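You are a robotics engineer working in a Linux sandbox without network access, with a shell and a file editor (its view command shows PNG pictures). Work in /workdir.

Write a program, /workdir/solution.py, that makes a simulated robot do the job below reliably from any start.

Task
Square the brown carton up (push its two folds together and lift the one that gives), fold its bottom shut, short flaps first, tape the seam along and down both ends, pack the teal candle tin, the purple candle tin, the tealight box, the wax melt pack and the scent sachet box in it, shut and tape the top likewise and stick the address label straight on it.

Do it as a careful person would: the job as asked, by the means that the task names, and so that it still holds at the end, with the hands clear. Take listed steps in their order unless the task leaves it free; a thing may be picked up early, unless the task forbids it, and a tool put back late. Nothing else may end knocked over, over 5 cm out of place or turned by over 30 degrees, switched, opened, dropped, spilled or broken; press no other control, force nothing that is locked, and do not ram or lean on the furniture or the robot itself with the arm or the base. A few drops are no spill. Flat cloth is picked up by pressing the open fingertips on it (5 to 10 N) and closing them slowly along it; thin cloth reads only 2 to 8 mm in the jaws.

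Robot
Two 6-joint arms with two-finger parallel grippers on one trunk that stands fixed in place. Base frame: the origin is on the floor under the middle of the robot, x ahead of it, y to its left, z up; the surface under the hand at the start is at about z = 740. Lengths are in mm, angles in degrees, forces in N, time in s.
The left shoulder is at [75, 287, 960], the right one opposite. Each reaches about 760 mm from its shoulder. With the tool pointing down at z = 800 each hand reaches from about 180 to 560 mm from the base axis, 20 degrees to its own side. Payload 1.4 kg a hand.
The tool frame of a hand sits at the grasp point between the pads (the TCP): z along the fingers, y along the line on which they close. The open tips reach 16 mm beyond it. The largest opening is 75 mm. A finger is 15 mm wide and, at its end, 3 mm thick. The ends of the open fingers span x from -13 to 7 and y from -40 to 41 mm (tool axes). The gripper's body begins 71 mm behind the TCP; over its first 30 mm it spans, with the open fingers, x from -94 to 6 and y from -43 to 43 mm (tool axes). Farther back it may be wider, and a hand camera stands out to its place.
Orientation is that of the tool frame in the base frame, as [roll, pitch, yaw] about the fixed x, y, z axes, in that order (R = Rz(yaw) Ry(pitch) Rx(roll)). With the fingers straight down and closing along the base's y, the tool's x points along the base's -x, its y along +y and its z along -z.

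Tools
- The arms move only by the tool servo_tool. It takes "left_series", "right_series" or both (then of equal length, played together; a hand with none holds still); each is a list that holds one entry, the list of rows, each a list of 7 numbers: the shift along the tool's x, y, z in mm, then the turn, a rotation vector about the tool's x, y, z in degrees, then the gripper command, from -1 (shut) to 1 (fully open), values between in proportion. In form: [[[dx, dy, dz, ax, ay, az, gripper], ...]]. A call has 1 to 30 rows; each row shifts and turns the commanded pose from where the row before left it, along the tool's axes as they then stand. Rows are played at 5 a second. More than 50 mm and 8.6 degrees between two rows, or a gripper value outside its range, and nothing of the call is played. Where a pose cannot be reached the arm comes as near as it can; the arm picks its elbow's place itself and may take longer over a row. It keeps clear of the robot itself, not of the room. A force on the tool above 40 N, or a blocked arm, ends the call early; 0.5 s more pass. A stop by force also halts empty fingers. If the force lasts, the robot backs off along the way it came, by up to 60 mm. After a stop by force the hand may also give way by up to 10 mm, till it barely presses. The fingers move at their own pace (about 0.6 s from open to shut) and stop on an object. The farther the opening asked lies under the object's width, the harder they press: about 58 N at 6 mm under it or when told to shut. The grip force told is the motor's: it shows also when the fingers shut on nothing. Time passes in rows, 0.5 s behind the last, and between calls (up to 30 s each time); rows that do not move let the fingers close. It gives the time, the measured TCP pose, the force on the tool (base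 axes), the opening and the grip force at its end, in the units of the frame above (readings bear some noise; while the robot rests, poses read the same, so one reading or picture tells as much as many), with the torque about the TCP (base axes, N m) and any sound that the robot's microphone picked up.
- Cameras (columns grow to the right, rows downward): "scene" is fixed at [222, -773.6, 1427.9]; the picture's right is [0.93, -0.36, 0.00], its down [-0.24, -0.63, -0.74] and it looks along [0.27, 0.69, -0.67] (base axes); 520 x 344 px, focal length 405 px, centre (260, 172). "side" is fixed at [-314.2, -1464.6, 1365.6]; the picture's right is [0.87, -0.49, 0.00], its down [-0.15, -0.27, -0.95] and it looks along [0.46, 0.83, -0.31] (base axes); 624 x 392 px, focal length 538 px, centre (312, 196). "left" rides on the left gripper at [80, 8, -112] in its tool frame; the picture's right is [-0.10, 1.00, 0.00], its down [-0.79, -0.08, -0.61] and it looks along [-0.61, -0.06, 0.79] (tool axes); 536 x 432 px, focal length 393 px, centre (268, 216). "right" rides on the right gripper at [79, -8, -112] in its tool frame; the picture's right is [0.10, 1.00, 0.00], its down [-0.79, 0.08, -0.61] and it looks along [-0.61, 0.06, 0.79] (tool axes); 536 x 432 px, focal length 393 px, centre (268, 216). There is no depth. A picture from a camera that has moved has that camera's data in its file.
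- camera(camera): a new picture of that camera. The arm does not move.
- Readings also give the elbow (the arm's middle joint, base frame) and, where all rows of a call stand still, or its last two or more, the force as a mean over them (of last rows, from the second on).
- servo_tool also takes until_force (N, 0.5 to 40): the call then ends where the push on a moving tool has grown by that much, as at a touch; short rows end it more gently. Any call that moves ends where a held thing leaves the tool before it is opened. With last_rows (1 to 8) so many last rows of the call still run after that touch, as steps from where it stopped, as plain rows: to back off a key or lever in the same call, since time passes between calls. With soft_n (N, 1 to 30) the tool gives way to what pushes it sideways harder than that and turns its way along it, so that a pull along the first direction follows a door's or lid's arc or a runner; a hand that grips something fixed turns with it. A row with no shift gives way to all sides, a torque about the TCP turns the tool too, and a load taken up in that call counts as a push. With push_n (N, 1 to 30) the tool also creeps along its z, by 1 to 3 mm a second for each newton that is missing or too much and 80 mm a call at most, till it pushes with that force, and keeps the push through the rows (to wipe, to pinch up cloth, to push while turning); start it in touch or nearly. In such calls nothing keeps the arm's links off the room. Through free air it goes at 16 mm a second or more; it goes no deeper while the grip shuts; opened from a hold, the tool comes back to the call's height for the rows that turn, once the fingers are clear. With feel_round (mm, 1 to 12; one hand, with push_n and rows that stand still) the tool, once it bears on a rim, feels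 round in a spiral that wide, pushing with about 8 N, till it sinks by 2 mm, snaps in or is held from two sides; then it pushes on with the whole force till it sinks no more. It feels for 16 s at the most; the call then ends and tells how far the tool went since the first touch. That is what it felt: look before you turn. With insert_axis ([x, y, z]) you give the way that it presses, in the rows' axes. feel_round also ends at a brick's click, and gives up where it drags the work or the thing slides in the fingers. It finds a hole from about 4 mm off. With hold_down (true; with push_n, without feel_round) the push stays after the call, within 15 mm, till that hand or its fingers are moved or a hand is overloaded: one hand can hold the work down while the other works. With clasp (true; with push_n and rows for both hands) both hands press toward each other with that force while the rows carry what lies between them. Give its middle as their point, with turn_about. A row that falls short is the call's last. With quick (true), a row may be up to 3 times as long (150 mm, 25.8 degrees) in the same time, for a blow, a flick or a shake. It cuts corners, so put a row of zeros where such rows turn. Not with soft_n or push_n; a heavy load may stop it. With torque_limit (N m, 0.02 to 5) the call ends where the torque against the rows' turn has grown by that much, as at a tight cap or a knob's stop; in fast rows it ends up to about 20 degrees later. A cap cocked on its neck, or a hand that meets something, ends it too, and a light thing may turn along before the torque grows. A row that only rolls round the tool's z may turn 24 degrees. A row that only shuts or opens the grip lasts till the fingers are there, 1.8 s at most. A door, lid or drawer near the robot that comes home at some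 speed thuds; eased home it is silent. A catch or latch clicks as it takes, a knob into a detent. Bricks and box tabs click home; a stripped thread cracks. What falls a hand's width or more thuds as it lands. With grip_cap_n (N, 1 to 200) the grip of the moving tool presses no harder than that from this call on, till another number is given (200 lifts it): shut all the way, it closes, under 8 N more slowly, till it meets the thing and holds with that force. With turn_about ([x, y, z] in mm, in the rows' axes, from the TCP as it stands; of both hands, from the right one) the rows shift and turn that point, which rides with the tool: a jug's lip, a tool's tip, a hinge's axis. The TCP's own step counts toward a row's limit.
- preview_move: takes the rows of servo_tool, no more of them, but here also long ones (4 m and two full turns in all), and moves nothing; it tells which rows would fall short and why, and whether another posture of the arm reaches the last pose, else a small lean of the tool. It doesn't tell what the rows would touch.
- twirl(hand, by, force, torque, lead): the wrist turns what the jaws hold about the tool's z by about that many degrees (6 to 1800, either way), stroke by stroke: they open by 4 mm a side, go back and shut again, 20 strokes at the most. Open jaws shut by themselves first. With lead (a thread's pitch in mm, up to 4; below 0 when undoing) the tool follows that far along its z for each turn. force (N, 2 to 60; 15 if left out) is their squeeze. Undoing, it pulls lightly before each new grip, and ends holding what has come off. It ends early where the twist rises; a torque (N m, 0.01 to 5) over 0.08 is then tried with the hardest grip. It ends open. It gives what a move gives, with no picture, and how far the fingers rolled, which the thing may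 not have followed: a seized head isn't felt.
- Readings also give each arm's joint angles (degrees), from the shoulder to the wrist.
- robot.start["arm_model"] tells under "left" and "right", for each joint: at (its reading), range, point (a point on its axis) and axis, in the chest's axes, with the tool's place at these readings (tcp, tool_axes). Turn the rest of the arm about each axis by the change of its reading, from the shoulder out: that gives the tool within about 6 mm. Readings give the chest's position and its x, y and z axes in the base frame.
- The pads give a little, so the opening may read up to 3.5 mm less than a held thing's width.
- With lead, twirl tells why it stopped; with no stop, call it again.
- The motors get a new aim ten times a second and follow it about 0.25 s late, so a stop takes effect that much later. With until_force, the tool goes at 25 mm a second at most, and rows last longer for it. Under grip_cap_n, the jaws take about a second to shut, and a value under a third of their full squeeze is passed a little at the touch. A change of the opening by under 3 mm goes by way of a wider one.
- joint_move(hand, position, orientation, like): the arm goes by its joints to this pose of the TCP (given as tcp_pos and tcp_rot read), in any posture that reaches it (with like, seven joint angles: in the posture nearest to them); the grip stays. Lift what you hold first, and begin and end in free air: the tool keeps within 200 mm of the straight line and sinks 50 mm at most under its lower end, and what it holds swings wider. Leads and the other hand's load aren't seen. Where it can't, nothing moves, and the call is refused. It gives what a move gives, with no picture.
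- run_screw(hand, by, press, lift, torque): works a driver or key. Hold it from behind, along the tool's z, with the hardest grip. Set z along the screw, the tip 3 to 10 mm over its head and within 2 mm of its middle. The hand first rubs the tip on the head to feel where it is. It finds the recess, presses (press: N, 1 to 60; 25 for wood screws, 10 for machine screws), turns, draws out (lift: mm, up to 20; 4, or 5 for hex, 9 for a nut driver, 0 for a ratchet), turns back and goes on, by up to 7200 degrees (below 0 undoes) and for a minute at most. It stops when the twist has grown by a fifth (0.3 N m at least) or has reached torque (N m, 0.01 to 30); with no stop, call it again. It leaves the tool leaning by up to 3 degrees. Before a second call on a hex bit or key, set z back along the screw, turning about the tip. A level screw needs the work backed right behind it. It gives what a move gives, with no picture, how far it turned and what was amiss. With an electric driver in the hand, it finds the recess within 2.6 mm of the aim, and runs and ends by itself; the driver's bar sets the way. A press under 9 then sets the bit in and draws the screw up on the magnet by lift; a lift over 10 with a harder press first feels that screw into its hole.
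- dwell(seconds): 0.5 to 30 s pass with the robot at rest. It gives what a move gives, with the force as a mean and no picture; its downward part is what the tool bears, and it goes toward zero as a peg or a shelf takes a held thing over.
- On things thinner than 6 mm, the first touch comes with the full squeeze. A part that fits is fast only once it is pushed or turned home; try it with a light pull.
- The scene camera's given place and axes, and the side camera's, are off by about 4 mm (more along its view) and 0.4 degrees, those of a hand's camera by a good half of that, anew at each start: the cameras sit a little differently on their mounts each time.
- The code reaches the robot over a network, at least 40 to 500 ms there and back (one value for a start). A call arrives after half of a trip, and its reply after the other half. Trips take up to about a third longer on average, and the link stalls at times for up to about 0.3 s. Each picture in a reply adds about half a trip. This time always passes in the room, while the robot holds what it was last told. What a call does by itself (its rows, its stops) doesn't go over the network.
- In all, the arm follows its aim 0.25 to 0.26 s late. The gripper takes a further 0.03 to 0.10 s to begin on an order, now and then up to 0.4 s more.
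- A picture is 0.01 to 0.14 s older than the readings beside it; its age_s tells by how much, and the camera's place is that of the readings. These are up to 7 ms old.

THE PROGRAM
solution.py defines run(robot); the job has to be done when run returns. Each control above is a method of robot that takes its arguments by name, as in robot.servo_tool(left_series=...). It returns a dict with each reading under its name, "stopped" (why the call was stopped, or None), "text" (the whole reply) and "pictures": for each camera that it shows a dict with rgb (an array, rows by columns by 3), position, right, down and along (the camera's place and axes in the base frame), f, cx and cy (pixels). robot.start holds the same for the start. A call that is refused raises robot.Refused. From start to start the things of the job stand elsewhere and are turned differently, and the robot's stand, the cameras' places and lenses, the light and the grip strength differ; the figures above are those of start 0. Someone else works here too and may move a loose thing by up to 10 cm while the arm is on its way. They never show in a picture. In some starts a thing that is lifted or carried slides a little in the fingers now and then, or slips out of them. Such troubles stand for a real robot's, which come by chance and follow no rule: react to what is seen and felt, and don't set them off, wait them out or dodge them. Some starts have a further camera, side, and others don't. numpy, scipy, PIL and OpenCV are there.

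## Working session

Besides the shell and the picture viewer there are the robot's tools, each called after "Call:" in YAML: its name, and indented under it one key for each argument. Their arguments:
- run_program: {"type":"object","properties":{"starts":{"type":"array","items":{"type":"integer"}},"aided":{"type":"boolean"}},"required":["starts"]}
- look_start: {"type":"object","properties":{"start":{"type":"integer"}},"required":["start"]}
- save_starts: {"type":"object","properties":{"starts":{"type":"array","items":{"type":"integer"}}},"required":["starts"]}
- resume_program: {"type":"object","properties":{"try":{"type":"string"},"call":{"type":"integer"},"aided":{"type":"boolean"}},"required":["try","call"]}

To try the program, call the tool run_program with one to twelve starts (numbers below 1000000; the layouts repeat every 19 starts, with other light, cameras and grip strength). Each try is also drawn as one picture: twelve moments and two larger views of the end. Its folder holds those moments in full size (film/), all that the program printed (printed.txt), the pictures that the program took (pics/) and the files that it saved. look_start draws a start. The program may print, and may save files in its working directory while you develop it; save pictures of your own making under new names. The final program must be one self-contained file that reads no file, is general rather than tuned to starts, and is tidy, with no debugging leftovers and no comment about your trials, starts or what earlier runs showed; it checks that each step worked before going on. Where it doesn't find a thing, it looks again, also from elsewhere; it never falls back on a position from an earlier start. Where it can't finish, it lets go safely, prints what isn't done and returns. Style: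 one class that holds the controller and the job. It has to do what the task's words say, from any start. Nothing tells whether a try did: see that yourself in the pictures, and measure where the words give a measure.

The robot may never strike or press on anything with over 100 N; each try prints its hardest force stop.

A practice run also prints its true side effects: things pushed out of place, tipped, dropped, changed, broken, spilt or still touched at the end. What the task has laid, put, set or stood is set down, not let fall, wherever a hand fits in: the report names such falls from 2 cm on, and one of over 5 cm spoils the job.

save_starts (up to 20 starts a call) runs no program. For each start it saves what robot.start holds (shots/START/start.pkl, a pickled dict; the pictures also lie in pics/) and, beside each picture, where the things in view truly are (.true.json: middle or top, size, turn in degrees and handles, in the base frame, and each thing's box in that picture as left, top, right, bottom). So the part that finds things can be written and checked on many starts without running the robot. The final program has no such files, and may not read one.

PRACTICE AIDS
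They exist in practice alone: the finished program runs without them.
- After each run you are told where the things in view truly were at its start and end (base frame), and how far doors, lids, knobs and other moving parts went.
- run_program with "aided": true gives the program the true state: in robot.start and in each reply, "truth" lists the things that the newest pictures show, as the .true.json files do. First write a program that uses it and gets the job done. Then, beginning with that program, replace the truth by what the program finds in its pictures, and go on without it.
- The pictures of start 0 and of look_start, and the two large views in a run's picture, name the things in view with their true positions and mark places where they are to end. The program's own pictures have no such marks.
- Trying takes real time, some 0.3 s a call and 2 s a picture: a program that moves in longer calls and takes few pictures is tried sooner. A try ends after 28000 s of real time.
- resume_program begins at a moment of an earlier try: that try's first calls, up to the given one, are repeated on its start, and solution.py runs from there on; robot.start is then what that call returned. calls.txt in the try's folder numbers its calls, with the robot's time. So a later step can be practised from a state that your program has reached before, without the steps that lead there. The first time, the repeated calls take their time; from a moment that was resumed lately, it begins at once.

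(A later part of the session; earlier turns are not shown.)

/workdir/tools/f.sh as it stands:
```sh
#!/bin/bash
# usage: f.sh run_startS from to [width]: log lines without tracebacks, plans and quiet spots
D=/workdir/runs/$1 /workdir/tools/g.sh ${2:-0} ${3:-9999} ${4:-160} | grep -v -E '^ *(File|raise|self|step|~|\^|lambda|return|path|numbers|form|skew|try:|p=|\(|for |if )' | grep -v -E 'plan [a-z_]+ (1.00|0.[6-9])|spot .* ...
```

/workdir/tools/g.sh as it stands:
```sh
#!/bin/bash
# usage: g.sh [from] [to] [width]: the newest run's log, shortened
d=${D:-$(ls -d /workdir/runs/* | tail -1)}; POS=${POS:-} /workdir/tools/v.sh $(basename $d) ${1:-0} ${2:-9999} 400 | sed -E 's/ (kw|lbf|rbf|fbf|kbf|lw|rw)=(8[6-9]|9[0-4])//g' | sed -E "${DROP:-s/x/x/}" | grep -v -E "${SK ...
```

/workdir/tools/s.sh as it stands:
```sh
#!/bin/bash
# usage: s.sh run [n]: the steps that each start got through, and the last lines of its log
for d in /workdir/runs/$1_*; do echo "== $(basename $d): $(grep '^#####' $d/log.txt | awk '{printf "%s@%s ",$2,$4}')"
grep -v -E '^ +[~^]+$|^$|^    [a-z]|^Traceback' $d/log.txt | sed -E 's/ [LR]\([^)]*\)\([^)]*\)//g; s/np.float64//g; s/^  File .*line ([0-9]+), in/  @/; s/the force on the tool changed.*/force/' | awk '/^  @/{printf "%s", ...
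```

```bash
cd /workdir; cat src/b_motion.py
```

```text
def gun_rotation(trail, lean):
    """The gun nose down, its nose leaning by this much toward the heading that it leaves the tape at."""
    return rz(trail) @ rx(90) @ rz(np.asarray(lean, float) - 90)


class Packer:
    """The controller and the job."""

    def __init__(self, robot):
        self.robot = robot
        self.state = robot.start
        self.error = {'left': np.zeros(12), 'right': np.zeros(12), 'scene': np.zeros(6)}
        self.command = {hand: self.reading(hand) for hand in HANDS}
        self.aim = dict(self.command)
        self.sag = {hand: np.zeros(3) for hand in HANDS}
        self.weight = dict.fromkeys(HANDS)
        self.grip = {hand: OPEN if self.width(hand) > OPEN - 5 else 0.0 for hand in HANDS}
        self.held = dict.fromkeys(HANDS)
        self.holding = set()
        self.taken = None
        self.gun_home = None
        self.seat = 5.3
        self.form = None
        self.grey = {}
        self.places = {}
        self.shapes = dict(SHAPES)
        self.random = np.random.default_rng(1)
        self.blocks = {'table': [block((500, 0, TABLE - 50), np.eye(3), (700, 1200, 50))],
                       'robot': [block(centre, np.eye(3), half) for centre, half in BODY]}

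    # Readings

    def reading(self, hand):
        rot = Rotation.from_euler('xyz', self.state[hand + '_tcp_rot'], degrees=True).as_matrix()
        return vec(*self.state[hand + '_tcp_pos']), rot

    def pose(self, hand):
        return true_pose(hand, self.reading(hand), self.error[hand])

    def lag(self, hand):
        return tip_of(self.aim[hand]) - self.tip(hand)

    def tip(self, hand):
        return tip_of(self.pose(hand))

    def width(self, hand):
        return self.state[hand + '_grip_width']

    def joints(self, hand):
        return inverse(hand, self.pose(hand))

    def told(self, hand, joints):
        """What an arm's joints read in a posture; the robot keeps to its limits by these."""
        error = self.error[hand]
        return inverse(hand, corrected(forward(hand, joints)[0], -error[6:])) - error[:6]

    def slack(self, hand, joints):
        """How far the nearest joint is from its end, or the hand's camera from its own upper arm."""
        (pos, rot), (shoulder, elbow, *_) = forward(hand, np.nan_to_num(joints))
        gaps = [np.linalg.norm(pos + rot @ CAMERA - shoulder - share * (elbow - shoulder), axis=-1)
                for share in (0, 0.25, 0.5)]
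        return np.minimum(slack(self.told(hand, joints)), (np.min(gaps, 0) - 70) / 3)

    def force(self, hand):
        return vec(*self.state.get(hand + '_mean force', self.state[hand + '_wrist_force']))

    def effort(self, hand):
        """The push of the fingertips, told from how far they stay behind their aim."""
        lever = levers(hand, self.joints(hand), self.tip(hand))
        give = 1000 * lever.T @ (lever / STIFFNESS[:, None])
        return np.linalg.solve(give, self.lag(hand))

    # Motion

    def order(self, hand, aim):
        """What to tell a soft arm so that it comes to rest at its aim."""
        if self.weight[hand] is not None:
            aim = loaded(hand, aim, (aim[0] + aim[1] @ self.weight[hand], GUN_WEIGHT * UP))
        return read_pose(hand, (aim[0] + self.sag[hand], aim[1]), self.error[hand])

    def play(self, paths, step=40.0, rest=0, **options):
        """Moves the hands together through their lists of aims. Returns why they stopped short, or None."""
        dense = {hand: [self.command[hand]] for hand in paths}
        for goals in zip(*paths.values()):
            goals = [self.order(hand, goal) for hand, goal in zip(paths, goals)]
            gaps = np.array([apart(dense[hand][-1], goal) for hand, goal in zip(paths, goals)])
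            count = max(1, int(np.ceil((gaps / (step, min(8.0, step / 3))).max())))
            for hand, goal in zip(paths, goals):
                start = dense[hand][-1]
                dense[hand] += [blend(start, goal, (k + 1) / count) for k in range(count)]
        self.aim.update({hand: path[-1] for hand, path in paths.items()})
        rows = {}
        for hand, poses in dense.items():
            poses += poses[-1:] * rest
            rows[hand] = [[*(a[1].T @ (b[0] - a[0])).tolist(),
                           *Rotation.from_matrix(a[1].T @ b[1]).as_rotvec(degrees=True).tolist(),
                           float(2 * self.grip[hand] / OPEN - 1)] for a, b in zip(poses, poses[1:])]
        count = len(next(iter(rows.values())))
        for first in range(0, count, 30):
            self.state = self.robot.servo_tool(
                **{hand + '_series': [rows[hand][first:first + 30]] for hand in rows}, **options)
            self.command.update({hand: dense[hand][min(first + 30, count)] for hand in paths})
            short = [hand for hand in paths if any(key.startswith(hand + ' hand out') for key in self.state)]
            for hand in HANDS if self.state['stopped'] else short:
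                self.command[hand] = self.reading(hand)
            if self.state['stopped'] or short:
                self.aim.update({hand: self.pose(hand) for hand in (HANDS if self.state['stopped'] else paths)})
            if any(self.held[hand] is not None and self.width(hand) < 5 for hand in HANDS):
                raise Slipped
            if self.state['stopped'] or short:
                return self.state['stopped'] or 'out of reach'
        return None

    def move(self, hand, *poses, **options):
        return self.play({hand: poses}, **options)

    def shift(self, hand, offset, **options):
        return self.move(hand, shifted(self.aim[hand], offset), **options)

    def follow(self, paths, limit, press=0, beside=None):
        """Leads fingertips along poses against what resists them, with up to this force. Returns their efforts.

        With press, they bear down with that force instead of keeping their height. beside has aims for another hand.
        """
        ways = vec(1, 1, not press)
        efforts = []
        for k, goals in enumerate(zip(*paths.values())):
            for _ in range(3):
                aims = {hand: [pushing(hand, goal, capped(ways * self.effort(hand), limit) - press * UP)]
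                        for hand, goal in zip(paths, goals)}
                self.play({**aims, **{hand: [path[k]] for hand, path in (beside or {}).items()}}, step=10)
                if all(np.linalg.norm(ways * (tip_of(goal) - self.tip(hand))) < 5 for hand, goal in zip(paths, goals)):
                    break
            efforts.append([self.effort(hand) for hand in paths])
        return np.array(efforts)

    def feel(self, steps, count, give):
        """Moves hands by their steps until their fingertips stay behind by give. Returns where they met something."""
        lags = {hand: [] for hand in steps}
        met = {}
        for _ in range(count):
            moving = [hand for hand in steps if hand not in met]
            stopped = self.play({hand: [shifted(self.aim[hand], steps[hand])] for hand in moving})
            for hand in moving:
                way = steps[hand] / np.linalg.norm(steps[hand])
                lags[hand].append(self.lag(hand) @ way)
                behind = lags[hand][-1] - min(lags[hand])
                if stopped or behind > give:
                    met[hand] = self.tip(hand) - 0.45 * behind * way
                    self.sag[hand] += np.clip(min(lags[hand]), -3, 3) * way
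                elif behind < 1.5:
                    self.sag[hand] += 0.7 * (self.lag(hand) - lags[hand][-1] * way)
            if len(met) == len(steps):
                return met
        return None

    def wait(self, seconds):
        self.state = self.robot.dwell(seconds=seconds)

    def set_grip(self, hand, width, **options):
        self.grip[hand] = width
        self.move(hand, self.aim[hand], **options)

    def free(self, hand):
        """Takes the push off a hand and lifts it off what it touches."""
        pose = self.pose(hand)
        if apart(self.aim[hand], pose)[0] > 8 or self.room(hand, self.joints(hand)) < 10:
            self.move(hand, pose, shifted(pose, 80 * UP), step=15)

    def obstacles(self, *ignored):
        return [item for name, items in self.blocks.items() if name not in (*ignored, 'robot') for item in items]

    def hull(self, hand, joints, width=None):
        return hull(hand, joints, self.grip[hand] if width is None else width, self.held[hand])

    def gaps(self, postures, width=None):
        """How much nearer the arms may come to the body, and to each other. An arm with no posture stays as it is."""
        hulls = {hand: self.hull(hand, self.told(hand, postures[hand]), width) for hand in postures}
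        body = np.min([clearance(*balls, self.blocks['robot']) for balls in hulls.values()], 0)
        arms = spacing(*[hulls.get(hand) or self.hull(hand, self.told(hand, self.joints(hand))) for hand in HANDS])
        return np.nan_to_num(body) - BODY_GAP, np.nan_to_num(arms) - ARM_GAP

    def room(self, hand, joints):
        """For each posture, how far the arm stays from things, from the other arm and from its joints' ends."""
        return np.fmin.reduce([clearance(*self.hull(hand, joints), self.obstacles()), 4 * self.slack(hand, joints),
                               *self.gaps({hand: joints})])

    def route(self, hand, start, goal):
        """Joint postures that lead from start to goal clear of everything."""
        def line(first, second):
            count = int(np.abs((second - first) * LEVER).sum() / 15) + 2
            return first + (second - first) * np.linspace(0, 1, count)[:, None]

        def free(first, second):
            path = line(first, second)
            needed = np.minimum.reduce([np.full(len(path), float(wanted))] + [
                have - 2 + slope * np.abs((path - end) * LEVER).sum(-1) for end, have in ends])
            return (self.room(hand, path) >= needed).all()

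        ends = [(end, self.room(hand, end)) for end in (start, goal)]
        for wanted, slope in ((30, 0.15), (15, 0.15), (6, 0.15), (6, 0.05), (0, 0.015)):
            if free(start, goal):
                return line(start, goal)
            trees = [[[start]], [[goal]]]
            for attempt in range(250):
                grown, other = trees[attempt % 2], trees[1 - attempt % 2]
                branch = grown[self.random.integers(len(grown))]
                pos, rot = forward(hand, branch[-1])[0]
                node = inverse(hand, (pos + self.random.normal((0, 0, 50), 50), rot))
                if slack(node) < 3 or attempt % 3 == 2:
                    node = branch[-1] + self.random.normal(0, (15, 12, 12, 25, 25, 30))
                if not free(branch[-1], node):
                    continue
                grown.append(branch + [node])
                for twig in sorted(other, key=lambda twig: np.abs((twig[-1] - node) * LEVER).sum())[:2]:
                    if free(node, twig[-1]):
                        nodes = (branch + [node] + twig[::-1])[::1 if attempt % 2 == 0 else -1]
                        path = []
                        while len(nodes) > 1:
                            far = next(k for k in range(len(nodes) - 1, 0, -1)
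                                       if k == 1 or free(nodes[0], nodes[k]))
                            path.append(line(nodes[0], nodes[far]))
                            nodes = nodes[far:]
                        return np.vstack(path)
        raise Failed(f'the {hand} hand finds no free way')

    def travel(self, hand, goal, step=40.0):
        """Takes a hand through free air to a pose."""
        target = inverse(hand, goal)
        if self.slack(hand, target) < 0:
            raise Failed(f'the {hand} hand cannot reach where it has to go')
        for _ in range(3):
            start = inverse(hand, self.aim[hand])
            path = self.route(hand, start if slack(start) > 0 else self.joints(hand), target)
            poses = [self.aim[hand]]
            dense = list(zip(*forward(hand, path)[0]))
            for pose, following in zip(dense, dense[1:]):
                distance, angle = apart(poses[-1], following)
                if distance > step or angle > min(8.0, step / 3):
                    poses.append(pose)
            if not self.move(hand, *poses[1:], goal, step=step):
                self.sag[hand] = capped(self.sag[hand] + self.lag(hand), 10)
                return
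        raise Failed(f'the {hand} hand was stopped on its way')

    def rate(self, paths, solid, touched, width):
        """Marks for alternative paths, given for each hand as poses [alternative, moment].

        A mark of 1 means room enough; below 0 something is in the way. There are marks for the joints' ends,
        for the blocks and for the other arm. The fingers' ends may meet the touched blocks.
        """
        joints = {hand: inverse(hand, path) for hand, path in paths.items()}
        marks = [np.fmax(self.slack(hand, joints[hand]) / 12, -2 - stretch(hand, paths[hand]) / 200).min(-1)
                 for hand in paths]
        reach = np.min(marks, 0)
        able = reach > -1.5
        joints = {hand: angles[able] for hand, angles in joints.items()}
        rooms = [np.minimum(clearance(centres, radii, solid) / 15,
                            clearance(centres[..., -BEHIND:, :], radii[-BEHIND:], touched) / 10)
                 for centres, radii in (self.hull(hand, angles, width) for hand, angles in joints.items())]
        rooms += [gap / 15 for gap in self.gaps(joints, width)[:len(self.holding | set(paths))]]
        for room in rooms:
            marks.append(reach.copy())
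            marks[-1][able] = room.min(-1)
        return np.minimum(marks, 1)

    def plan(self, make, ranges, solid, touched=(), width=None):
        """Searches for the numbers with which make gives the paths that have the most room.

        Each range is (lowest, liked, highest). Returns the numbers and their lowest mark.
        """
        low, liked, high = np.array(ranges, float).T
        best = None
        for _ in range(3):
            numbers = np.vstack([liked, self.random.triangular(low, liked, high, (400, len(low)))])
            elite, scores = np.zeros((0, len(low))), np.zeros((0, 2))
            for attempt in range(20):
                marks = self.rate(make(*numbers.T[..., None]), solid, touched, width)
                cost = (((numbers - liked) / (high - low)) ** 2).sum(-1) * (1 if attempt < 4 else 0.4)
                scores = np.vstack([scores, np.stack([marks.min(0) + 0.3 * marks.sum(0) - cost, marks.min(0)], -1)])
                order = np.argsort(-scores[:, 0])[:24]
                elite, scores = np.vstack([elite, numbers])[order], scores[order]
                if attempt >= 3 and scores[0, 1] > 0.9:
                    break
                first, second, third = elite[self.random.integers(len(elite), size=(3, 90))]
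                numbers = first + 0.7 * (second - third) + self.random.normal(0, 0.02, first.shape) * (high - low)
                numbers = np.clip(numbers, low, high)
            if best is None or scores[0, 1] > best[1]:
                best = elite[0], scores[0, 1]
            if best[1] > 0.45 or len(low) < 5:
                break
        return best

    def gather(self, poses, width=0.0):
        """Takes one hand or both through free air to their poses."""
        if width is not None:
            self.grip.update(dict.fromkeys(poses, width))
        for hand in set(HANDS) - set(poses) - self.holding:
            self.park(hand)
        for hand in sorted(poses, key=lambda hand: -self.room(hand, inverse(hand, poses[hand]))):
            self.travel(hand, poses[hand])

    def settle(self, hand, goal, **options):
        """Moves a hand to a pose in free air and makes up for what it stays short of it."""
        self.move(hand, goal, **options)
        for _ in range(2):
            if np.linalg.norm(self.lag(hand)) > 1.5:
                self.sag[hand] = capped(self.sag[hand] + self.lag(hand), 12)
                self.move(hand, goal)
```

```bash
cd /workdir; cat src/f_carton.py
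```

```text
    # Flaps

    def folding(self, short, starts, ends, radii, asides, stances=STANCES, offset=0):
        """Takes the free hands to two opposite flaps. Returns their paths for folding them and for letting them go.

        For the left and the right flap there are the angles from and to which it goes and the finger's distance
        from its crease. asides is the range for where along the creases the hands push, the left one with an offset.
        """
        shares = np.concatenate([[0, 0], np.linspace(0, 1, 9), [0.8, 0.62, 0.45]])
        gaps = vec(35, 20, *[4] * 10, 12, 30)
        angles = np.array([start + (end - start) * shares for start, end in zip(starts, ends)])

        def make(aside, *stances):
            paths = {}
            for k, hand in enumerate(HANDS):
                outward = rz(self.places[CARTON][2] + 90 * short + 90 * SIDE[hand])
                flap = outward @ ry(-angles[k])
                hinge = self.on_carton(0, 0, -4 * short) + outward[:, 0] * (HALF_LONG if short else HALF_WIDE)
                tips = hinge + radii[k] * flap[..., 2] + gaps[:, None] * flap[..., 0]
                tips[0] += (100 - radii[k]) * UP
                lean = outward @ ry(stances[6 + k] * (0.5 - shares) * (ends[k] > starts[k])) @ outward.T
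                paths[hand] = at_tip(tips + (SIDE[hand] * aside[..., None] + offset * (k == 0)) * outward[:, 1],
                                     lean @ tool(*stances[3 * k:3 * k + 3]))
            return {hand: path for hand, path in paths.items() if hand not in self.holding}

        def touched():
            return standing_blocks(self.places[CARTON], self.top,
                                   *((tuple(angles), 0) if short else (90, tuple(angles[::-1]))))

        self.blocks[CARTON] = standing_blocks(self.places[CARTON], self.top,
                                              *((starts, 0) if short else (90, starts[::-1])))
        return spelled(make, self.approach(CARTON, make, [asides, *stances] + [(-20, 10, 70)] * 2,
                                           lambda: self.obstacles(CARTON), touched, None))

    def fold(self, paths, backer=None):
        """Folds flaps along their paths, or a long one while a hand backs the carton. Tells if they resisted throughout."""
        self.play({hand: path[1:3] for hand, path in paths.items()}, step=15)
        beside = {}
        if backer:
            inward = -SIDE[backer] * rz(self.places[CARTON][2])[:, 1]
            beside[backer] = [pushing(backer, pose, force * inward)
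                              for pose, force in zip(paths[backer][3:11], (4, 5.5, 5.5, 4.5, 3, 1.5, 0, 0))]
        efforts = self.follow({hand: path[3:11] for hand, path in paths.items() if hand != backer}, 14, 0, beside)
        self.log('held', np.linalg.norm(efforts, axis=-1).T.round(1).tolist())
        return np.linalg.norm(efforts[2:], axis=-1).min() > 2.5

    def let_go(self, paths):
        self.play({hand: path[10:] + path[:1] for hand, path in paths.items()}, step=12)
        self.holding -= set(paths)
        self.log('let go')

    def fold_short(self):
        """Folds the short flaps far in and holds them, so that they spring back to level.

        The left hand is open: its two fingers keep the loose walls square.
        """
        yaw = self.places[CARTON][2]
        self.grip.update(left=OPEN, right=0)
        paths = self.folding(True, (0, 0), (152, 165), (48, 48), (-15, 0, 15),
                             [(yaw - 1, yaw, yaw + 1), (0, 25, 60), (-1, 0, 1), *STANCES[3:]])
        self.fold(paths)
        self.wait(15)
        self.let_go(paths)

    def fold_long(self, ends, radii, folded):
        """Folds one long flap while the other hand backs the carton. Then the long flaps are folded this far."""
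        self.grip['left'] = 0
        for _ in range(3):
            paths = self.folding(False, (0, 0), ends, radii, (-30, 10, 45))
            held = self.fold(paths, HANDS[ends.index(0)])
            self.wait(8 if held else 0.5)
            self.let_go(paths)
            if held:
                self.reshape((153, self.top, folded))
                return
        raise Failed('a long flap could not be folded')

    def shut_top(self):
        """Folds the short flaps and the near long one over the goods.

        These leave the left short flap no room to be bent far in, so it is held till the near long flap is on it.
        The hand that holds it has its other finger behind the far wall, which backs the carton.
        """
        yaw = self.places[CARTON][2]
        self.grip.update(left=60, right=0)
        short = self.folding(True, (0, 0), (100, 155), (36, 48), (-29, -28, -27),
                             [(yaw - 1, yaw, yaw + 1), (50, 65, 85), (-1, 0, 1), *STANCES[3:]], -30)
        self.fold(short)
        self.wait(15)
        self.holding.add('left')
        self.let_go({'right': short.pop('right')})
        for _ in range(3):
            near = self.folding(False, (0, 0), (0, 90), (0, 58), (35, 60, 80))
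            held = self.fold(near)
            self.wait(8 if held else 0.5)
            self.let_go(near)
            if held:
                break
        self.let_go(short)
        if not held:
            raise Failed('the near long flap could not be folded')
        self.reshape((153, self.top, (0, 50)))

    # The tape gun

    def gun_pose(self, place, mount, height=0):
        """The pose in which a hand holds the gun that lies at a place.

        The mount tells where on the handle the hand grips, and its yaw and pitch against the gun.
        """
        along, yaw, pitch = mount
        return within(place, along, GUN_GRIP[1], GUN_HEIGHT + height), tool(place[2] + yaw, pitch)

    def handling(self, goal):
        """The maker of the paths for taking the gun and for laying it down at a goal, if there is one."""
        def make(*mount):
            places = np.repeat([self.places[GUN], self.places[GUN] if goal is None else goal], 2, 0).T
            return {'right': self.gun_pose(places, mount, vec(70, 0, 0, 60))}

        return make

    def take_gun(self, mounts, goal=None):
        """Takes the gun with a mount from these ranges, so that it can be laid down at the goal."""
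        self.mount = self.approach(GUN, self.handling(goal), mounts, lambda: self.obstacles('table', GUN),
                                   lambda: self.blocks['table'], 52, ['right'])
        if self.gun_home is None:
            self.gun_home = self.places[GUN]
        self.settle('right', self.gun_pose(self.places[GUN], self.mount, 50))
        self.move('right', self.gun_pose(self.places[GUN], self.mount, 22), step=15)
        if self.lag('right')[2] < -4.5 or self.move('right', self.gun_pose(self.places[GUN], self.mount), until_force=15):
            raise Slipped
        self.set_grip('right', 0, rest=2, grip_cap_n=200)
        self.log('gun', self.width('right'))
        if self.state['stopped'] or abs(self.width('right') - 22) > 2.5:
            raise Slipped
        grip, rot = vec(self.mount[0], *GUN_GRIP[1:]), tool(*self.mount[1:])
        self.held['right'] = np.column_stack([(GUN_BALLS[:, :3] - grip) @ rot, GUN_BALLS[:, 3]])
        self.weight['right'] = (GUN_CENTRE - grip) @ rot
        del self.blocks[GUN]
        self.shift('right', 30 * UP, step=15)

    def lay_gun(self, place):
        """Lays the gun down at a place."""
        down = self.gun_pose(place, self.mount)
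        self.settle_over('right', down, 30)
        self.move('right', down, step=10)
        self.held['right'] = self.weight['right'] = None
        self.move('right', down)
        self.set_grip('right', 52)
        self.shift('right', 70 * UP, step=20)
        self.note(GUN, place)

    def regain_gun(self):
        """Lets go of the carton, lays the gun down if the hand still has it, and finds it again."""
        if 'left' in self.holding:
            self.reshape((153, self.top, 50))
        self.holding.clear()
        self.free('left')
        self.park('left')
        if self.held['right'] is not None and self.width('right') > 5:
            self.free('right')
            self.lay_gun(self.places[GUN])
        self.held['right'] = self.weight['right'] = None
        self.set_grip('right', 52)
        self.free('right')
        self.seek(GUN)

    def bring_gun(self, goal):
        """Lays the gun at a place, unless it is there."""
        for tries in range(10):
            way = goal - self.places[GUN]
            if np.linalg.norm(way[:2]) < 22 + 2 * tries and abs(wrap(way[2])) < 5 + tries:
                return
            mounts = [(-125, -42, -41), (-1, 0, 1), (-10, 5, 52)]
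            if self.plan(self.handling(goal), mounts, self.obstacles('table', GUN), self.blocks['table'], 52)[1] < 0:
                mounts[1] = (-25, 0, 25)
                if self.reach(GUN) > 480:
                    self.draw_in('right', GUN)
                    continue
            try:
                self.take_gun(mounts, goal)
                self.lay_gun(goal)
                if not self.spot(GUN, [self.look('right')]):
                    self.seek(GUN)
            except Slipped:
                self.regain_gun()
        raise Failed('the tape gun could not be laid in its place')

    def taping(self, along, height, lean, push=0, press=0):
        """The aim that has the gun's roller at this point of the seam, where it exerts these forces."""
        yaw = self.places[CARTON][2]
        rot = gun_rotation(yaw, lean) @ tool(*self.mount[1:])
        roller = self.on_carton(along, 0, height)
        pose = roller - rot @ self.roller, rot
        return loaded('right', pose, (roller, rz(yaw) @ vec(push, 0, -press))) if push or press else pose

    def align_roller(self):
        """Finds with the left camera where the roller truly is, by the tape that runs round it."""
        self.roller = (ROLLER - GUN_GRIP) @ tool(*self.mount[1:])
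        self.travel('right', self.taping(150, 25, 0))
        for _ in range(3):
            self.settle('right', self.taping(145, 20, 0))
            view = self.look('left')
            pos, rot = self.pose('right')
            spots = points(*np.meshgrid(np.arange(-35, 6, 5), -12, np.arange(-70, 71), indexing='ij'))[:, 0]
            spots = pos + (self.roller + spots @ tool(*self.mount[1:])) @ rot.T
            taped = np.nan_to_num(sample(view, coloured(view, 'tape'), spots), nan=0.4).mean(0)
            marks = np.convolve(taped, [-1] * 10 + [1] * 48 + [-1] * 10, 'same')
            off = marks.argmax() - 70.5
            self.log('roller', off, marks.max().round(1))
            if marks.max() < 15:
                raise Slipped
            self.roller += vec(0, 0, off) @ tool(*self.mount[1:])
            if abs(off) < 4:
                return

    def roll(self, *aim):
        """Leads the roller to an aim of taping and steers it back to the seam. Returns where it has got to."""
        if self.move('right', self.taping(*aim), step=8):
            raise Failed('the tape gun was stopped')
        axes = rz(self.places[CARTON][2])
        pos, rot = self.pose('right')
        along, across, height = (pos + rot @ self.roller - self.on_carton(0, 0, 0)) @ axes
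        self.sag['right'] -= 0.4 * np.clip(across, -5, 5) * axes[:, 1]
        self.log('roll', vec(*aim).round(1), vec(along, across, height).round(), self.force('right') @ axes, self.state.get('heard', '')[:8])
        return along, height

    def heard(self, sound):
        return sound in self.state.get('heard', '')

    def hold_flaps(self):
        """Presses both long flaps down with the left hand's open fingers."""
        def make(pitch, along):
            return {'left': at_tip(self.on_carton(along, 0, vec(75, 20, 3)), tool(self.places[CARTON][2], pitch))}

        numbers = self.approach(CARTON, make, [(37, 40, 43), (-65, -60, -50)], lambda: self.obstacles(CARTON),
                                lambda: [], OPEN)
        above, low, down = spelled(make, numbers)['left']
        self.settle('left', above)
        self.move('left', low, step=10)
        self.set_grip('left', 50)
        self.move('left', pushing('left', down, -6 * UP), pushing('left', down, -19 * UP), step=5)
        self.holding.add('left')
        self.reshape((153, self.top, 90))
        self.find_seam()
        self.log('down')
        return down

    def find_seam(self):
        """Corrects the carton's place by the line that the left camera sees between the pressed flaps."""
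        view = self.look('left')
        along, across = np.arange(-90, 91, 6), np.arange(-30, 30.1, 0.5)
        shade = sample(view, view.hsv[..., 2], self.on_carton(along[:, None], across, CARD))
        lines = np.minimum(np.nan_to_num(np.abs(shade / ndimage.median_filter(shade, (1, 21)) - 1)), 0.15)
        middles, slopes = np.meshgrid(np.arange(-20, 20.1, 0.5), np.arange(-0.1, 0.101, 0.005))
        columns = np.round(2 * (middles[..., None] + slopes[..., None] * along - across[0])).astype(int)
        marks = lines[np.arange(len(along)), columns].mean(-1)
        middle, slope = middles.flat[marks.argmax()], slopes.flat[marks.argmax()]
        self.log('seam', middle, np.degrees(slope).round(1), marks.max().round(3), np.median(marks).round(3))
        if marks.max() > 3 * np.median(marks):
            self.note(CARTON, vec(*self.on_carton(0, middle, 0)[:2], self.places[CARTON][2] + np.degrees(slope)))

    def hold_aside(self, down):
        """Takes the left hand out of the gun's way, to press on the carton beside the seam."""
        path = [self.taping(*row) for row in filled(TAPING, 2)]

        def make(along, *stance):
            pos, rot = at_tip(self.on_carton(along, 60, 3 + np.zeros(len(path))), tool(*stance))
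            return {'left': (pos, rot), 'right': tuple(np.array(parts) + 0 * like for parts, like
                                                       in zip(zip(*path), (pos, rot)))}

        numbers, _ = self.plan(make, [(-85, -20, 50), (-110, -35, 30), (0, 25, 60), (-75, -30, 10)],
                               self.obstacles(CARTON), self.blocks[CARTON], 0)
        aside = spelled(make, numbers)['left'][0]
        back = -rz(self.places[CARTON][2])[:, 0]
        self.move('left', down, shifted(down, 22 * UP + 5 * back), shifted(down, 42 * UP + 30 * back), step=10)
        self.gather({'left': shifted(aside, 30 * UP)})
        self.move('left', aside, pushing('left', aside, -12 * UP), pushing('left', aside, -25 * UP), step=8)
        return aside

    def tape_up(self):
        """Lays the tape up the right end and over its edge. Returns the height at which the roller runs on the top.

        The push is eased at the edge, where the soft arm would else shoot on over the top.
        """
        low = max(-68, 43 - self.top)
        self.settle('right', self.taping(145, low, 0), step=15)
        self.roll(125, low, 0, -1)
        wall = self.roll(120, low, 0, -2.5)[0]
        for height in (low, -44, -21):
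            self.roll(wall - 3, height, 0, -5.5)
        for height in (-21, *range(-10, 35, 4)):
            along, level = self.roll(wall, height, 0, -2.3)
            if along < wall - 14:
                break
        level = self.roll(along, level, 3, 0, 6)[1]
        for lift in (0, 4, 8):
            along, height = self.roll(45, level + lift, 12, 0, 6.5)
            if along < 65:
                return height
        raise Failed('the tape gun did not get over the edge')

    def tape_down(self, level):
        """Lays the tape along the top and down the left end, and tilts the gun till its blade cuts it."""
        for along, _, lean in filled(TAPING[:4], 2)[1:]:
            level = self.roll(along, level, lean, 0, 6.5)[1]
        for along in range(-95, -165, -5):
            wall, height = self.roll(along, level, lean, 0, 6.5)
            if height < level - 5.5:
                break
        self.roll(wall, level - 20, lean, 0.5)
        push = 5.5
        for height in np.linspace(level - 25, level - min(85, self.top - 27), 4):
            wall = self.roll(wall, height, lean, push)[0]
            if wall > -85:
                raise Failed('the tape gun did not get down the left end')
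            push += 0.8 * (not self.heard('rip'))
        for lean in range(56, 15, -6):
            self.roll(wall, height, lean, push)
            if self.heard('snap'):
                break
        self.move('right', self.taping(wall - 30, height + 10, 45), step=12)

    def tape(self):
        """Tapes the seam and both its ends, while the left hand holds the carton."""
        down = self.hold_flaps()
        self.take_gun([(-43, -42, -41), (179, 180, 181), (-16, -15, -14)])
        self.align_roller()
        level = self.tape_up()
        self.holding.add('right')
        aside = self.hold_aside(down)
        self.tape_down(level)
        self.move('left', aside, shifted(aside, 40 * UP), step=15)
        self.holding.clear()
        self.log('taped')
        self.park('left')
        self.lay_gun(self.places[GUN])

    def contrasts(self, ends=False):
        """How much stronger the colour is where the tape belongs than beside it: along the top, and down the ends."""
        across, depths = np.arange(-57, 58, 3), np.arange(12, 37, 4)[:, None]
        left = self.peek('left', self.on_carton(-HALF_LONG * ends, 0, -20), 330, (0, 35, 0))
        self.park('left')
        scene = self.look('scene')
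        parts = [(self.on_carton(np.arange(-90, 91, 15)[:, None], across, CARD), (scene, left))]
        if ends:
            right = self.peek('right', self.on_carton(HALF_LONG, 0, -20), 330, (100, 20, 0))
            parts += [(self.on_carton(HALF_LONG, across, -depths), (scene, right)),
                      (self.on_carton(-HALF_LONG, across, -depths), (left,))]
        contrasts = []
        for spots, views in parts:
            strengths = np.ma.masked_invalid([sample(view, view.hsv[..., 1], spots) for view in views])
            contrast = strengths[..., abs(across) < 16].mean(-1) - strengths[..., abs(across) > 35].mean(-1)
            contrasts.append(contrast.max(0).filled(0.2))
        self.log('tape contrast', *[str(np.int32(100 * contrast)) for contrast in contrasts])
        return contrasts

    def taped(self):
        """Tells whether the tape shows all along the seam and down both ends."""
        self.locate()
        return np.concatenate(self.contrasts(True)).min() > 0.08
```

```bash
cd /workdir; for s in 0 1 4 5 6 8 11 12 13 14 15 16; do d=runs/102_start$s; echo "$s $(ls -l --time-style=+%H:%M:%S $d/survey.state $d/log.txt $d/calls.txt | awk '{printf "%s %s  ",$6,$7}' | sed 's#runs/102_start[0-9]*/##g')"; done; cat dev.py | head -30; ls runs/102_start6 | head -80 | tr '\n' ' '; cat runs/102_start6/printed.txt
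```

```text
0 00:00:00 calls.txt  19:29:13 log.txt  18:59:52 survey.state  
1 00:00:00 calls.txt  19:11:45 log.txt  18:59:52 survey.state  
4 00:00:00 calls.txt  19:35:17 log.txt  19:00:21 survey.state  
5 00:00:00 calls.txt  19:36:35 log.txt  19:00:26 survey.state  
6 00:00:00 calls.txt  19:13:36 log.txt  18:59:56 survey.state  
8 00:00:00 calls.txt  19:41:43 log.txt  19:00:49 survey.state  
11 00:00:00 calls.txt  19:19:40 log.txt  19:00:49 survey.state  
12 00:00:00 calls.txt  19:31:14 log.txt  19:00:25 survey.state  
13 00:00:00 calls.txt  19:08:12 log.txt  19:00:21 survey.state  
14 00:00:00 calls.txt  19:17:02 log.txt  19:00:57 survey.state  
15 00:00:00 calls.txt  19:56:48 log.txt  18:59:54 survey.state  
16 00:00:00 calls.txt  19:14:42 log.txt  19:00:57 survey.state  
import numpy as np, pickle, cv2
from scipy.spatial.transform import Rotation as Rot
from kin import *
np.set_printoptions(precision=1,suppress=True,linewidth=170)
import builtins
def print(*a,**k):
    with open('log.txt','a') as f: builtins.print(*a,**k,file=f)
def f0(v): return '('+' '.join(f'{x:.0f}' for x in v)+')'
def f1(v): return '('+' '.join(f'{x:.1f}' for x in v)+')'
def pose(r,h):
    return np.array(r[h+'_tcp_pos'],float), Rot.from_euler('xyz', r[h+'_tcp_rot'], degrees=True).as_matrix()
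def ang(R0,R1): return np.degrees(Rot.from_matrix(R0.T@R1).magnitude())
def ypr(R):
    a=Rot.from_matrix(R@DOWN).as_euler('ZYX',degrees=True); return np.array([a[0],-a[1],a[2]])
def dense(p0,R0,p1,R1,step=35,a=7):
    rv=Rot.from_matrix(R0.T@R1).as_rotvec()
    n=int(max(1,np.ceil(np.linalg.norm(p1-p0)/step),np.ceil(np.degrees(np.linalg.norm(rv))/a)))
    return [(p0+(p1-p0)*(i+1)/n,R0@Rot.from_rotvec(rv*(i+1)/n).as_matrix()) for i in range(n)]
def torows(p0,R0,poses,g):
    rows=[]
    for p,R in poses:
        rows.append([*map(float,R0.T@(p-p0)),*map(float,Rot.from_matrix(R0.T@R).as_rotvec(degrees=True)),float(g)]); p0,R0=p,R
    return rows
class Dev:
    def __init__(s,robot):
        s.robot=robot; s.r=robot.start; s.g={h:(1 if s.r[h+'_grip_width']>70 else -1) for h in('left','right')}; s.n=0; s.showgun=False; s.cmd={}
    def st(s,h,tag=''):
        r=s.r; p,R=pose(r,h)
        ex=[(k,v) for k,v in r.items() if not k.startswith(('left_','right_','chest','truth','pictures','text','time_s','stopped','arm_model')) and 'joints allow' not in k]
        print(f"{s.n} {h[0]} {tag} p{f1(p)} {f0(ypr(R))} F{f0(r.get(h+'_mean force',r[h+'_wrist_force']))} w{r[h+'_grip_width']:.1f}",r['stopped'] or '',ex or '')
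calls.txt carry@32.state drag@51.state far.state film film.png fold@138.state fold@164.state fold@182.state fold_long@161.state fold_long@179.state log.txt pics printed.txt s132_scene.jpg s134_left.jpg short.state shut.state solution.py square.state square@69.state stand_up@115.state survey.state take_gun@196.state take_gun@208.state take_gun@219.state take_gun@231.state take_gun@242.state take_gun@253.state take_gun@266.state take_gun@277.state take_gun@288.state take_gun@301.state take_gun@312.state take_gun@324.state take_gun@337.state take_gun@349.state take_gun@362.state take_gun@375.state take_gun@387.state take_gun@398.state take_gun@409.state take_gun@422.state take_gun@433.state take_gun@444.state take_gun@457.state take_gun@468.state take_gun@479.state take_gun@490.state take_gun@503.state take_gun@514.state upend.state v034_left.jpg v049_left.jpg v051_scene.jpg v054_scene.jpg v069_scene.jpg v072_scene.jpg v115_scene.jpg v118_scene.jpg v138_scene.jpg v164_scene.jpg v182_scene.jpg v199_right.jpg v206_right.jpg v208_scene.jpg v210_right.jpg v217_right.jpg v219_scene.jpg v221_right.jpg v229_right.jpg v231_scene.jpg v233_right.jpg v240_right.jpg v242_scene.jpg v244_right.jpg v251_right.jpg v253_scene.jpg v255_right.jpg v264_right.jpg 
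```

```bash
cd /workdir; cat src/c_survey.py; tools/s.sh 102 0
```

```text
    # Sight

    def look(self, camera):
        """A new view of a camera: its picture in hue, saturation and brightness, and what the robot hides in it."""
        picture = self.robot.camera(camera=camera)['pictures'][camera]
        view = SimpleNamespace(
            name=camera, focus=picture['f'], centre=vec(picture['cx'], picture['cy']) - 0.5, patches={},
            stated=(vec(*picture['position']), np.array([picture[key] for key in ('right', 'down', 'along')]).T),
            tool=self.reading(camera) if camera in HANDS else None)
        view.camera = true_camera(view, self.error[camera])
        rgb = cv2.GaussianBlur(np.float32(picture['rgb']), (0, 0), 0.7)
        height, width = rgb.shape[:2]
        spots = cast(view, np.stack(np.meshgrid(np.arange(0, width, 4), np.arange(0, height, 4)), -1), TABLE)
        coarse = rgb[::4, ::4]
        table = ((np.abs(spots - (480, -130, TABLE)) < (220, 520, 1)).all(-1) & (np.abs(coarse.max(-1) - 160) < 75)
                 & (coarse.min(-1) > 0.75 * coarse.max(-1)))
        greys = self.grey.setdefault(camera, [])
        if table.mean() > 0.1 or not greys:
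            greys.append(np.median(coarse[table], 0) if table.any() else vec(150, 150, 150))
        view.hsv = cv2.cvtColor(np.float32(rgb / np.median(greys, 0)), cv2.COLOR_RGB2HSV)
        hidden, near = np.zeros((2, height, width), np.uint8)
        for hand in HANDS:
            centres, radii = hull(hand, self.joints(hand), self.width(hand))
            depths = ((centres - view.camera[0]) @ view.camera[1])[:, 2]
            for pixel, depth, radius in zip(np.round(project(view, centres)).astype(int), depths, radii):
                if depth > radius + 15:
                    cv2.circle(near, pixel.tolist(), int(view.focus * (radius + 18) / depth), 1, -1)
                    if radius > 25 and hand != camera:
                        cv2.circle(hidden, pixel.tolist(), int(view.focus * (radius + 8) / depth), 1, -1)
        hidden |= cv2.morphologyEx(near & coloured(view, 'black'), cv2.MORPH_OPEN, np.ones((5, 5)))
        view.clear = ndimage.distance_transform_cdt(np.pad(hidden == 0, 1))[1:-1, 1:-1]
        return view

    def calibrate(self, views):
        """Finds the things, and the errors of arms and cameras that make all views agree on their places."""
        sights = []
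        for name, (colour, parts) in self.shapes.items():
            found = consensus(views, colour, parts, self.behind)
            if found:
                self.places[name] = found[0][1]
                sights += [(view, name, rim(view, colour, placed(parts, place), 5)) for view, place in found]
        self.adjust(views, sights)
        sights = []
        for name, place in self.places.items():
            colour, parts = self.shapes[name]
            for view in views:
                agreed, share = match([view], colour, placed(parts, place))
                if agreed > 0.5 and share > 0.2:
                    sights.append((view, name, rim(view, colour, placed(parts, place), 3)))
        self.adjust(views, sights)

    def adjust(self, views, sights):
        """Refines errors and places so that each (view, thing, rim) fits."""
        values = {**self.error, **self.places}
        ends = np.cumsum([len(value) for value in values.values()])
        spans = {name: slice(end - len(values[name]), end) for name, end in zip(values, ends)}
        known = {}

        def residuals(numbers):
            keys = [(k, *numbers[spans[view.name]], *numbers[spans[name]]) for k, (view, name, _) in enumerate(sights)]
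            for key, (view, name, pixels) in zip(keys, sights):
                if key not in known:
                    view.camera = true_camera(view, numbers[spans[view.name]])
                    known[key] = misfit(view, pixels[::len(pixels) // 40 + 1],
                                        placed(self.shapes[name][1], numbers[spans[name]]))
            return np.concatenate([known[key] for key in keys])

        places = np.concatenate(list(self.places.values()))
        spread = np.concatenate([ARM_SPREAD, ARM_SPREAD, SCENE_SPREAD]) / 10
        numbers = refine(residuals, np.concatenate(list(values.values())), np.concatenate([0 * spread, places]),
                         np.concatenate([spread, np.full(len(places), 20)]), 7)
        for name, span in spans.items():
            (self.error if name in self.error else self.places)[name] = numbers[span]
        for view in views:
            view.camera = true_camera(view, self.error[view.name])

    def peek(self, hand, target, distance=380, stance=(0, 15, 0)):
        """Takes a hand to where its camera sees a point, and looks. The stance's yaw counts from the arm's heading."""
        toward = heading(target - vec(60, 300 * SIDE[hand], 0))

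        def make(yaw, pitch, roll, away):
            rot = tool(toward + yaw, pitch, roll)
            return {hand: (target - rot @ CAMERA - away[..., None] * (rot @ SIGHT), rot)}

        ranges = [(value - span, value, value + span) for value, span in zip((*stance, distance), (50, 35, 35, 130))]
        numbers, mark = self.plan(make, ranges, self.obstacles())
        if mark > 0.4:
            self.gather({hand: spelled(make, numbers)[hand][0]}, self.grip[hand])
        return self.look(hand)

    def park(self, hand):
        home = vec(90, 570 * SIDE[hand], 980), tool(80 * SIDE[hand])
        if apart(self.aim[hand], home)[0] > 5:
            self.travel(hand, home)

    def note(self, name, place):
        """Takes note of where a thing lies."""
        self.places[name] = place = np.array(place, float)
        rot = rz(place[2])
        self.blocks[name] = [block(rot @ (part.min(0) + part.max(0)) / 2 + vec(*place[:2], TABLE), rot,
                                   np.ptp(part, axis=0) / 2) for part in BULK.get(name, self.shapes[name][1])]

    def find_poster(self, views):
        """Finds the poster by the bright edge of its foot."""
        x, y, yaw = np.meshgrid(np.arange(540, 880, 7), np.arange(-450, -60, 20), np.arange(-15, 16, 3))
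        rots = rz(yaw.reshape(-1, 1))
        feet = np.stack([x.ravel(), y.ravel(), np.full(x.size, TABLE)], -1)
        lines = feet[:, None] + np.linspace(-210, 210, 22)[:, None] * rots[..., 1]
        best = brightening(views, lines, 9 * rots[..., 0]).argmax()
        foot, board = feet[best], rots[best, 0] @ ry(18)
        self.behind = foot[0] + 50
        self.blocks['poster'] = [block(foot + board @ vec(75, 0, 130), board, (80, 230, 190))]
        self.blocks['decor'] = [block(foot + vec(200, 0, 0), np.eye(3), (80, 1200, 130)),
                                block(foot + vec(260, 0, 0), np.eye(3), (50, 1200, 600))]

    def find_edges(self, views):
        """Finds the table's front and left edges."""
        spots = np.array([self.places[name][:2] for name in GOODS])
        xs, ys = np.arange(120, spots[:, 0].min() - 20, 4), np.arange(spots[:, 1].max() + 60, 700, 4)
        lines = np.stack(np.meshgrid(xs, np.linspace(-650, 300, 60), TABLE, indexing='ij'), -1)[:, :, 0]
        steps = brightening(views, lines, vec(5, 0, 0))
        self.front = xs[steps > 0.6 * steps.max()].max() if steps.max() > 0 else xs[-1]
        view = self.peek('left', vec(self.front + 170, ys[0] + 110, TABLE), 450)
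        self.park('left')
        lines = np.stack(np.meshgrid(self.front + np.linspace(20, 350, 60), ys, TABLE), -1)[:, :, 0]
        steps = np.abs(brightening([view], lines, vec(0, -5, 0)))
        self.left_edge = ys[steps >= 0.6 * steps.max()].min()
        self.log('edge', self.left_edge, steps.max().round(3), np.median(steps).round(3))

    def survey(self):
        """Finds all things and calibrates arms and cameras on them."""
        self.blocks['unknown'] = [block((500, 0, TABLE), np.eye(3), (400, 900, 85)),
                                  block((800, -200, TABLE), np.eye(3), (220, 600, 340))]
        for hand in HANDS:
            self.park(hand)
        views = [self.look('scene')]
        self.find_poster(views)
        seen = {name: consensus(views, *shape, self.behind) for name, shape in self.shapes.items()}
        seen = {name: vec(*found[0][1][:2], TABLE) for name, found in seen.items() if found}
        goods = np.median([seen[name] for name in GOODS if name in seen] + [vec(self.behind - 300, 120, TABLE)], 0)
        middle = seen.get(CARTON, vec(self.behind - 320, -260, TABLE))
        right = seen.get(GUN, vec(self.behind - 250, -570, TABLE))
        between = (goods + middle) / 2
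        for hand, looks in (('left', ((goods, (0, 10, 0)), (goods, (75, 0, 0)), (goods, (-70, 5, 0)),
                                      (goods, (20, 20, 35)), (between, (-10, 15, -30)), (between, (30, 30, 0)))),
                            ('right', ((right, (0, 15, 0)), (middle, (-70, 0, 0)), (middle, (10, 10, 30)),
                                       (between, (70, 5, 0)), (goods, (0, 35, 0)), (between, (-20, 15, -30))))):
            views += [self.peek(hand, target, stance=stance) for target, stance in looks]
            self.park(hand)
        self.calibrate(views)
        self.find_poster(views)
        for name in self.shapes:
            if name not in self.places:
                self.seek(name)
        self.find_edges(views)
        del self.blocks['unknown']
        self.places[CARTON][2] = wrap(self.places[CARTON][2] + 90, 180) - 90
        self.places[LABEL][2] = wrap(self.places[LABEL][2], 180)
        for name, place in self.places.items():
            self.note(name, place)

    def spot(self, name, views, needed=0.62):
        """Takes note of a thing if the views show it, be it near its last place or elsewhere."""
        colour, parts = self.shapes[name]
        last = self.places.get(name)
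        for guess in ([] if last is None else [last]) + [None]:
            if guess is None:
                found = consensus(views, colour, parts, self.behind)
                if not found:
                    return False
                guess = found[0][1]
            place = fit(views, colour, lambda place: placed(parts, place), guess, (18, 8, 4))
            marks = [match([view], colour, placed(parts, place)) for view in views]
            if any(agreed > needed and share > 0.25 for agreed, share in marks):
                if name != GUN and last is not None:
                    place[2] = last[2] + wrap(place[2] - last[2], 180) * (len(parts[0]) < 24)
                self.note(name, place)
                return True
        return False

    def approach(self, name, make, ranges, solid, touched, width, cameras=('scene',)):
        """Plans paths at a thing, takes the hands to their beginnings and looks whether it is still there.

        solid and touched are functions that give the blocks. Returns the numbers for make.
        """
        sure = name == CARTON and self.holding
        for _ in range(5):
            before = self.places[name]
            numbers, mark = self.plan(make, ranges, solid(), touched(), width)
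            if mark < -0.6:
                raise Failed(f'there is no room for the hands at the {name}')
            self.gather({hand: path[0] for hand, path in spelled(make, numbers).items()}, width)
            if sure:
                return numbers
            if not self.spot(name, [self.look(camera) for camera in cameras]):
                self.seek(name)
                sure = np.abs(self.places[name] - before).max() < 15
            elif np.abs(self.places[name] - before).max() < 15:
                return numbers
        raise Failed(f'the {name} does not stay in its place')

    def seek(self, name):
        """Looks for a thing from one lookout after the other, the nearest to its last place first."""
        last = self.places.get(name, vec(450, -570 if name == GUN else 100))[:2]
        for hand, target in sorted(LOOKOUTS, key=lambda lookout: np.linalg.norm(lookout[1] - last)):
            if self.held[hand] is None:
                view = self.peek(hand, vec(*target, TABLE), 450)
                for free in HANDS:
                    if self.held[free] is None:
                        self.park(free)
                if self.spot(name, [view, self.look('scene')]):
                    return
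        raise Failed(f'the {name} is not to be found')
== 102_start0: survey@33 square@162 upend@183 short@205 far@226 shut@242 tape@340 upright@395 teal@421 purple@445 tealight@492 wax@529 scent@576 near2@612 shut2@633 tape2@736 label@782 gun@800 
== 102_start1: survey@33 square@173 
== 102_start11: survey@32 square@831 upend@850 short@870 far@900 
== 102_start12: survey@32 square@99 upend@135 short@159 far@180 shut@204 tape@304 upright@360 teal@384 purple@432 tealight@480 wax@517 scent@568 near2@603 shut2@631 tape2@735 label@780 gun@797 
== 102_start13: survey@33 square@136 upend@155 short@179 far@198 shut@216 
== 102_start14: survey@33 square@202 upend@241 short@262 far@280 shut@310 tape@414 
== 102_start15: survey@32 square@103 upend@123 short@146 far@164 shut@178 tape@302 upright@339 teal@383 purple@408 tealight@454 wax@500 scent@540 near2@590 shut2@611 
== 102_start16: survey@33 square@156 upend@175 short@195 far@218 shut@234 
== 102_start4: survey@33 square@190 upend@210 short@233 far@255 shut@273 tape@423 upright@479 teal@522 purple@564 tealight@609 wax@654 scent@703 near2@744 shut2@794 tape2@902 label@948 gun@965 
== 102_start5: survey@33 square@194 upend@212 short@236 far@260 shut@276 tape@424 upright@462 teal@486 purple@528 tealight@581 wax@623 scent@675 near2@746 shut2@837 
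== 102_start6: survey@32 square@115 upend@135 short@161 far@179 shut@196 
== 102_start8: survey@33 square@165 upend@184 short@205 far@222 shut@241 tape@408 upright@445 teal@470 purple@511 tealight@560 wax@603 scent@645 near2@688 shut2@713 tape2@814 label@857 
```

```bash
cd /workdir; free -m; cat /sys/fs/cgroup/memory.max /sys/fs/cgroup/memory.events /sys/fs/cgroup/memory.peak 2>/dev/null; df -h /workdir | tail -1; du -sh runs; tools/f.sh 102_start6 196 232; tools/f.sh 102_start13 216 260
```

```text
               total        used        free      shared  buff/cache   available
Mem:            3984         329        3619          13         264        3654
Swap:              0           0           0
/dev/vda        252G  2.9G   79G   4% /
1.4G	runs
196 let go C(343 -208 866)y-53t90 fbf=49 kbf=53 lbf=96
##### shut call 196 t 388.3 wall ser:15/56/24s cam:1/0/1s dwe:1/40/9s cpu 0s
 STOP 202 stopped in row 1 (right hand): force
 STOP 213 stopped in row 1 (right hand): force
 STOP 225 stopped in row 1 (right hand): force
216 let go C(349 -202 866)y-50t90 fbf=52 kbf=52 lbf=98 rbf=96
##### shut call 216 t 412.6 wall ser:16/66/23s cam:1/0/1s dwe:1/40/6s cpu 0s
219 spot tape gun (494 -591 -16) moved (1 2 -0) 0.69 0.48 err (-14 1 -11)
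227 spot tape gun (496 -591 -18) moved (2 0 -2) 0.37 1.74 err (-12 1 -13)
229 spot tape gun (494 -591 -17) moved (-2 0 1) 0.68 0.50 err (-14 1 -12)
239 spot tape gun (496 -591 -18) moved (2 -0 -1) 0.38 1.74 err (-12 1 -13)
241 spot tape gun (494 -591 -17) moved (-2 0 0) 0.71 0.49 err (-14 1 -12)
249 spot tape gun (496 -591 -18) moved (2 -0 -1) 0.37 1.74 err (-12 1 -13)
251 spot tape gun (493 -591 -17) moved (-2 0 1) 0.70 0.51 err (-15 1 -12)
```

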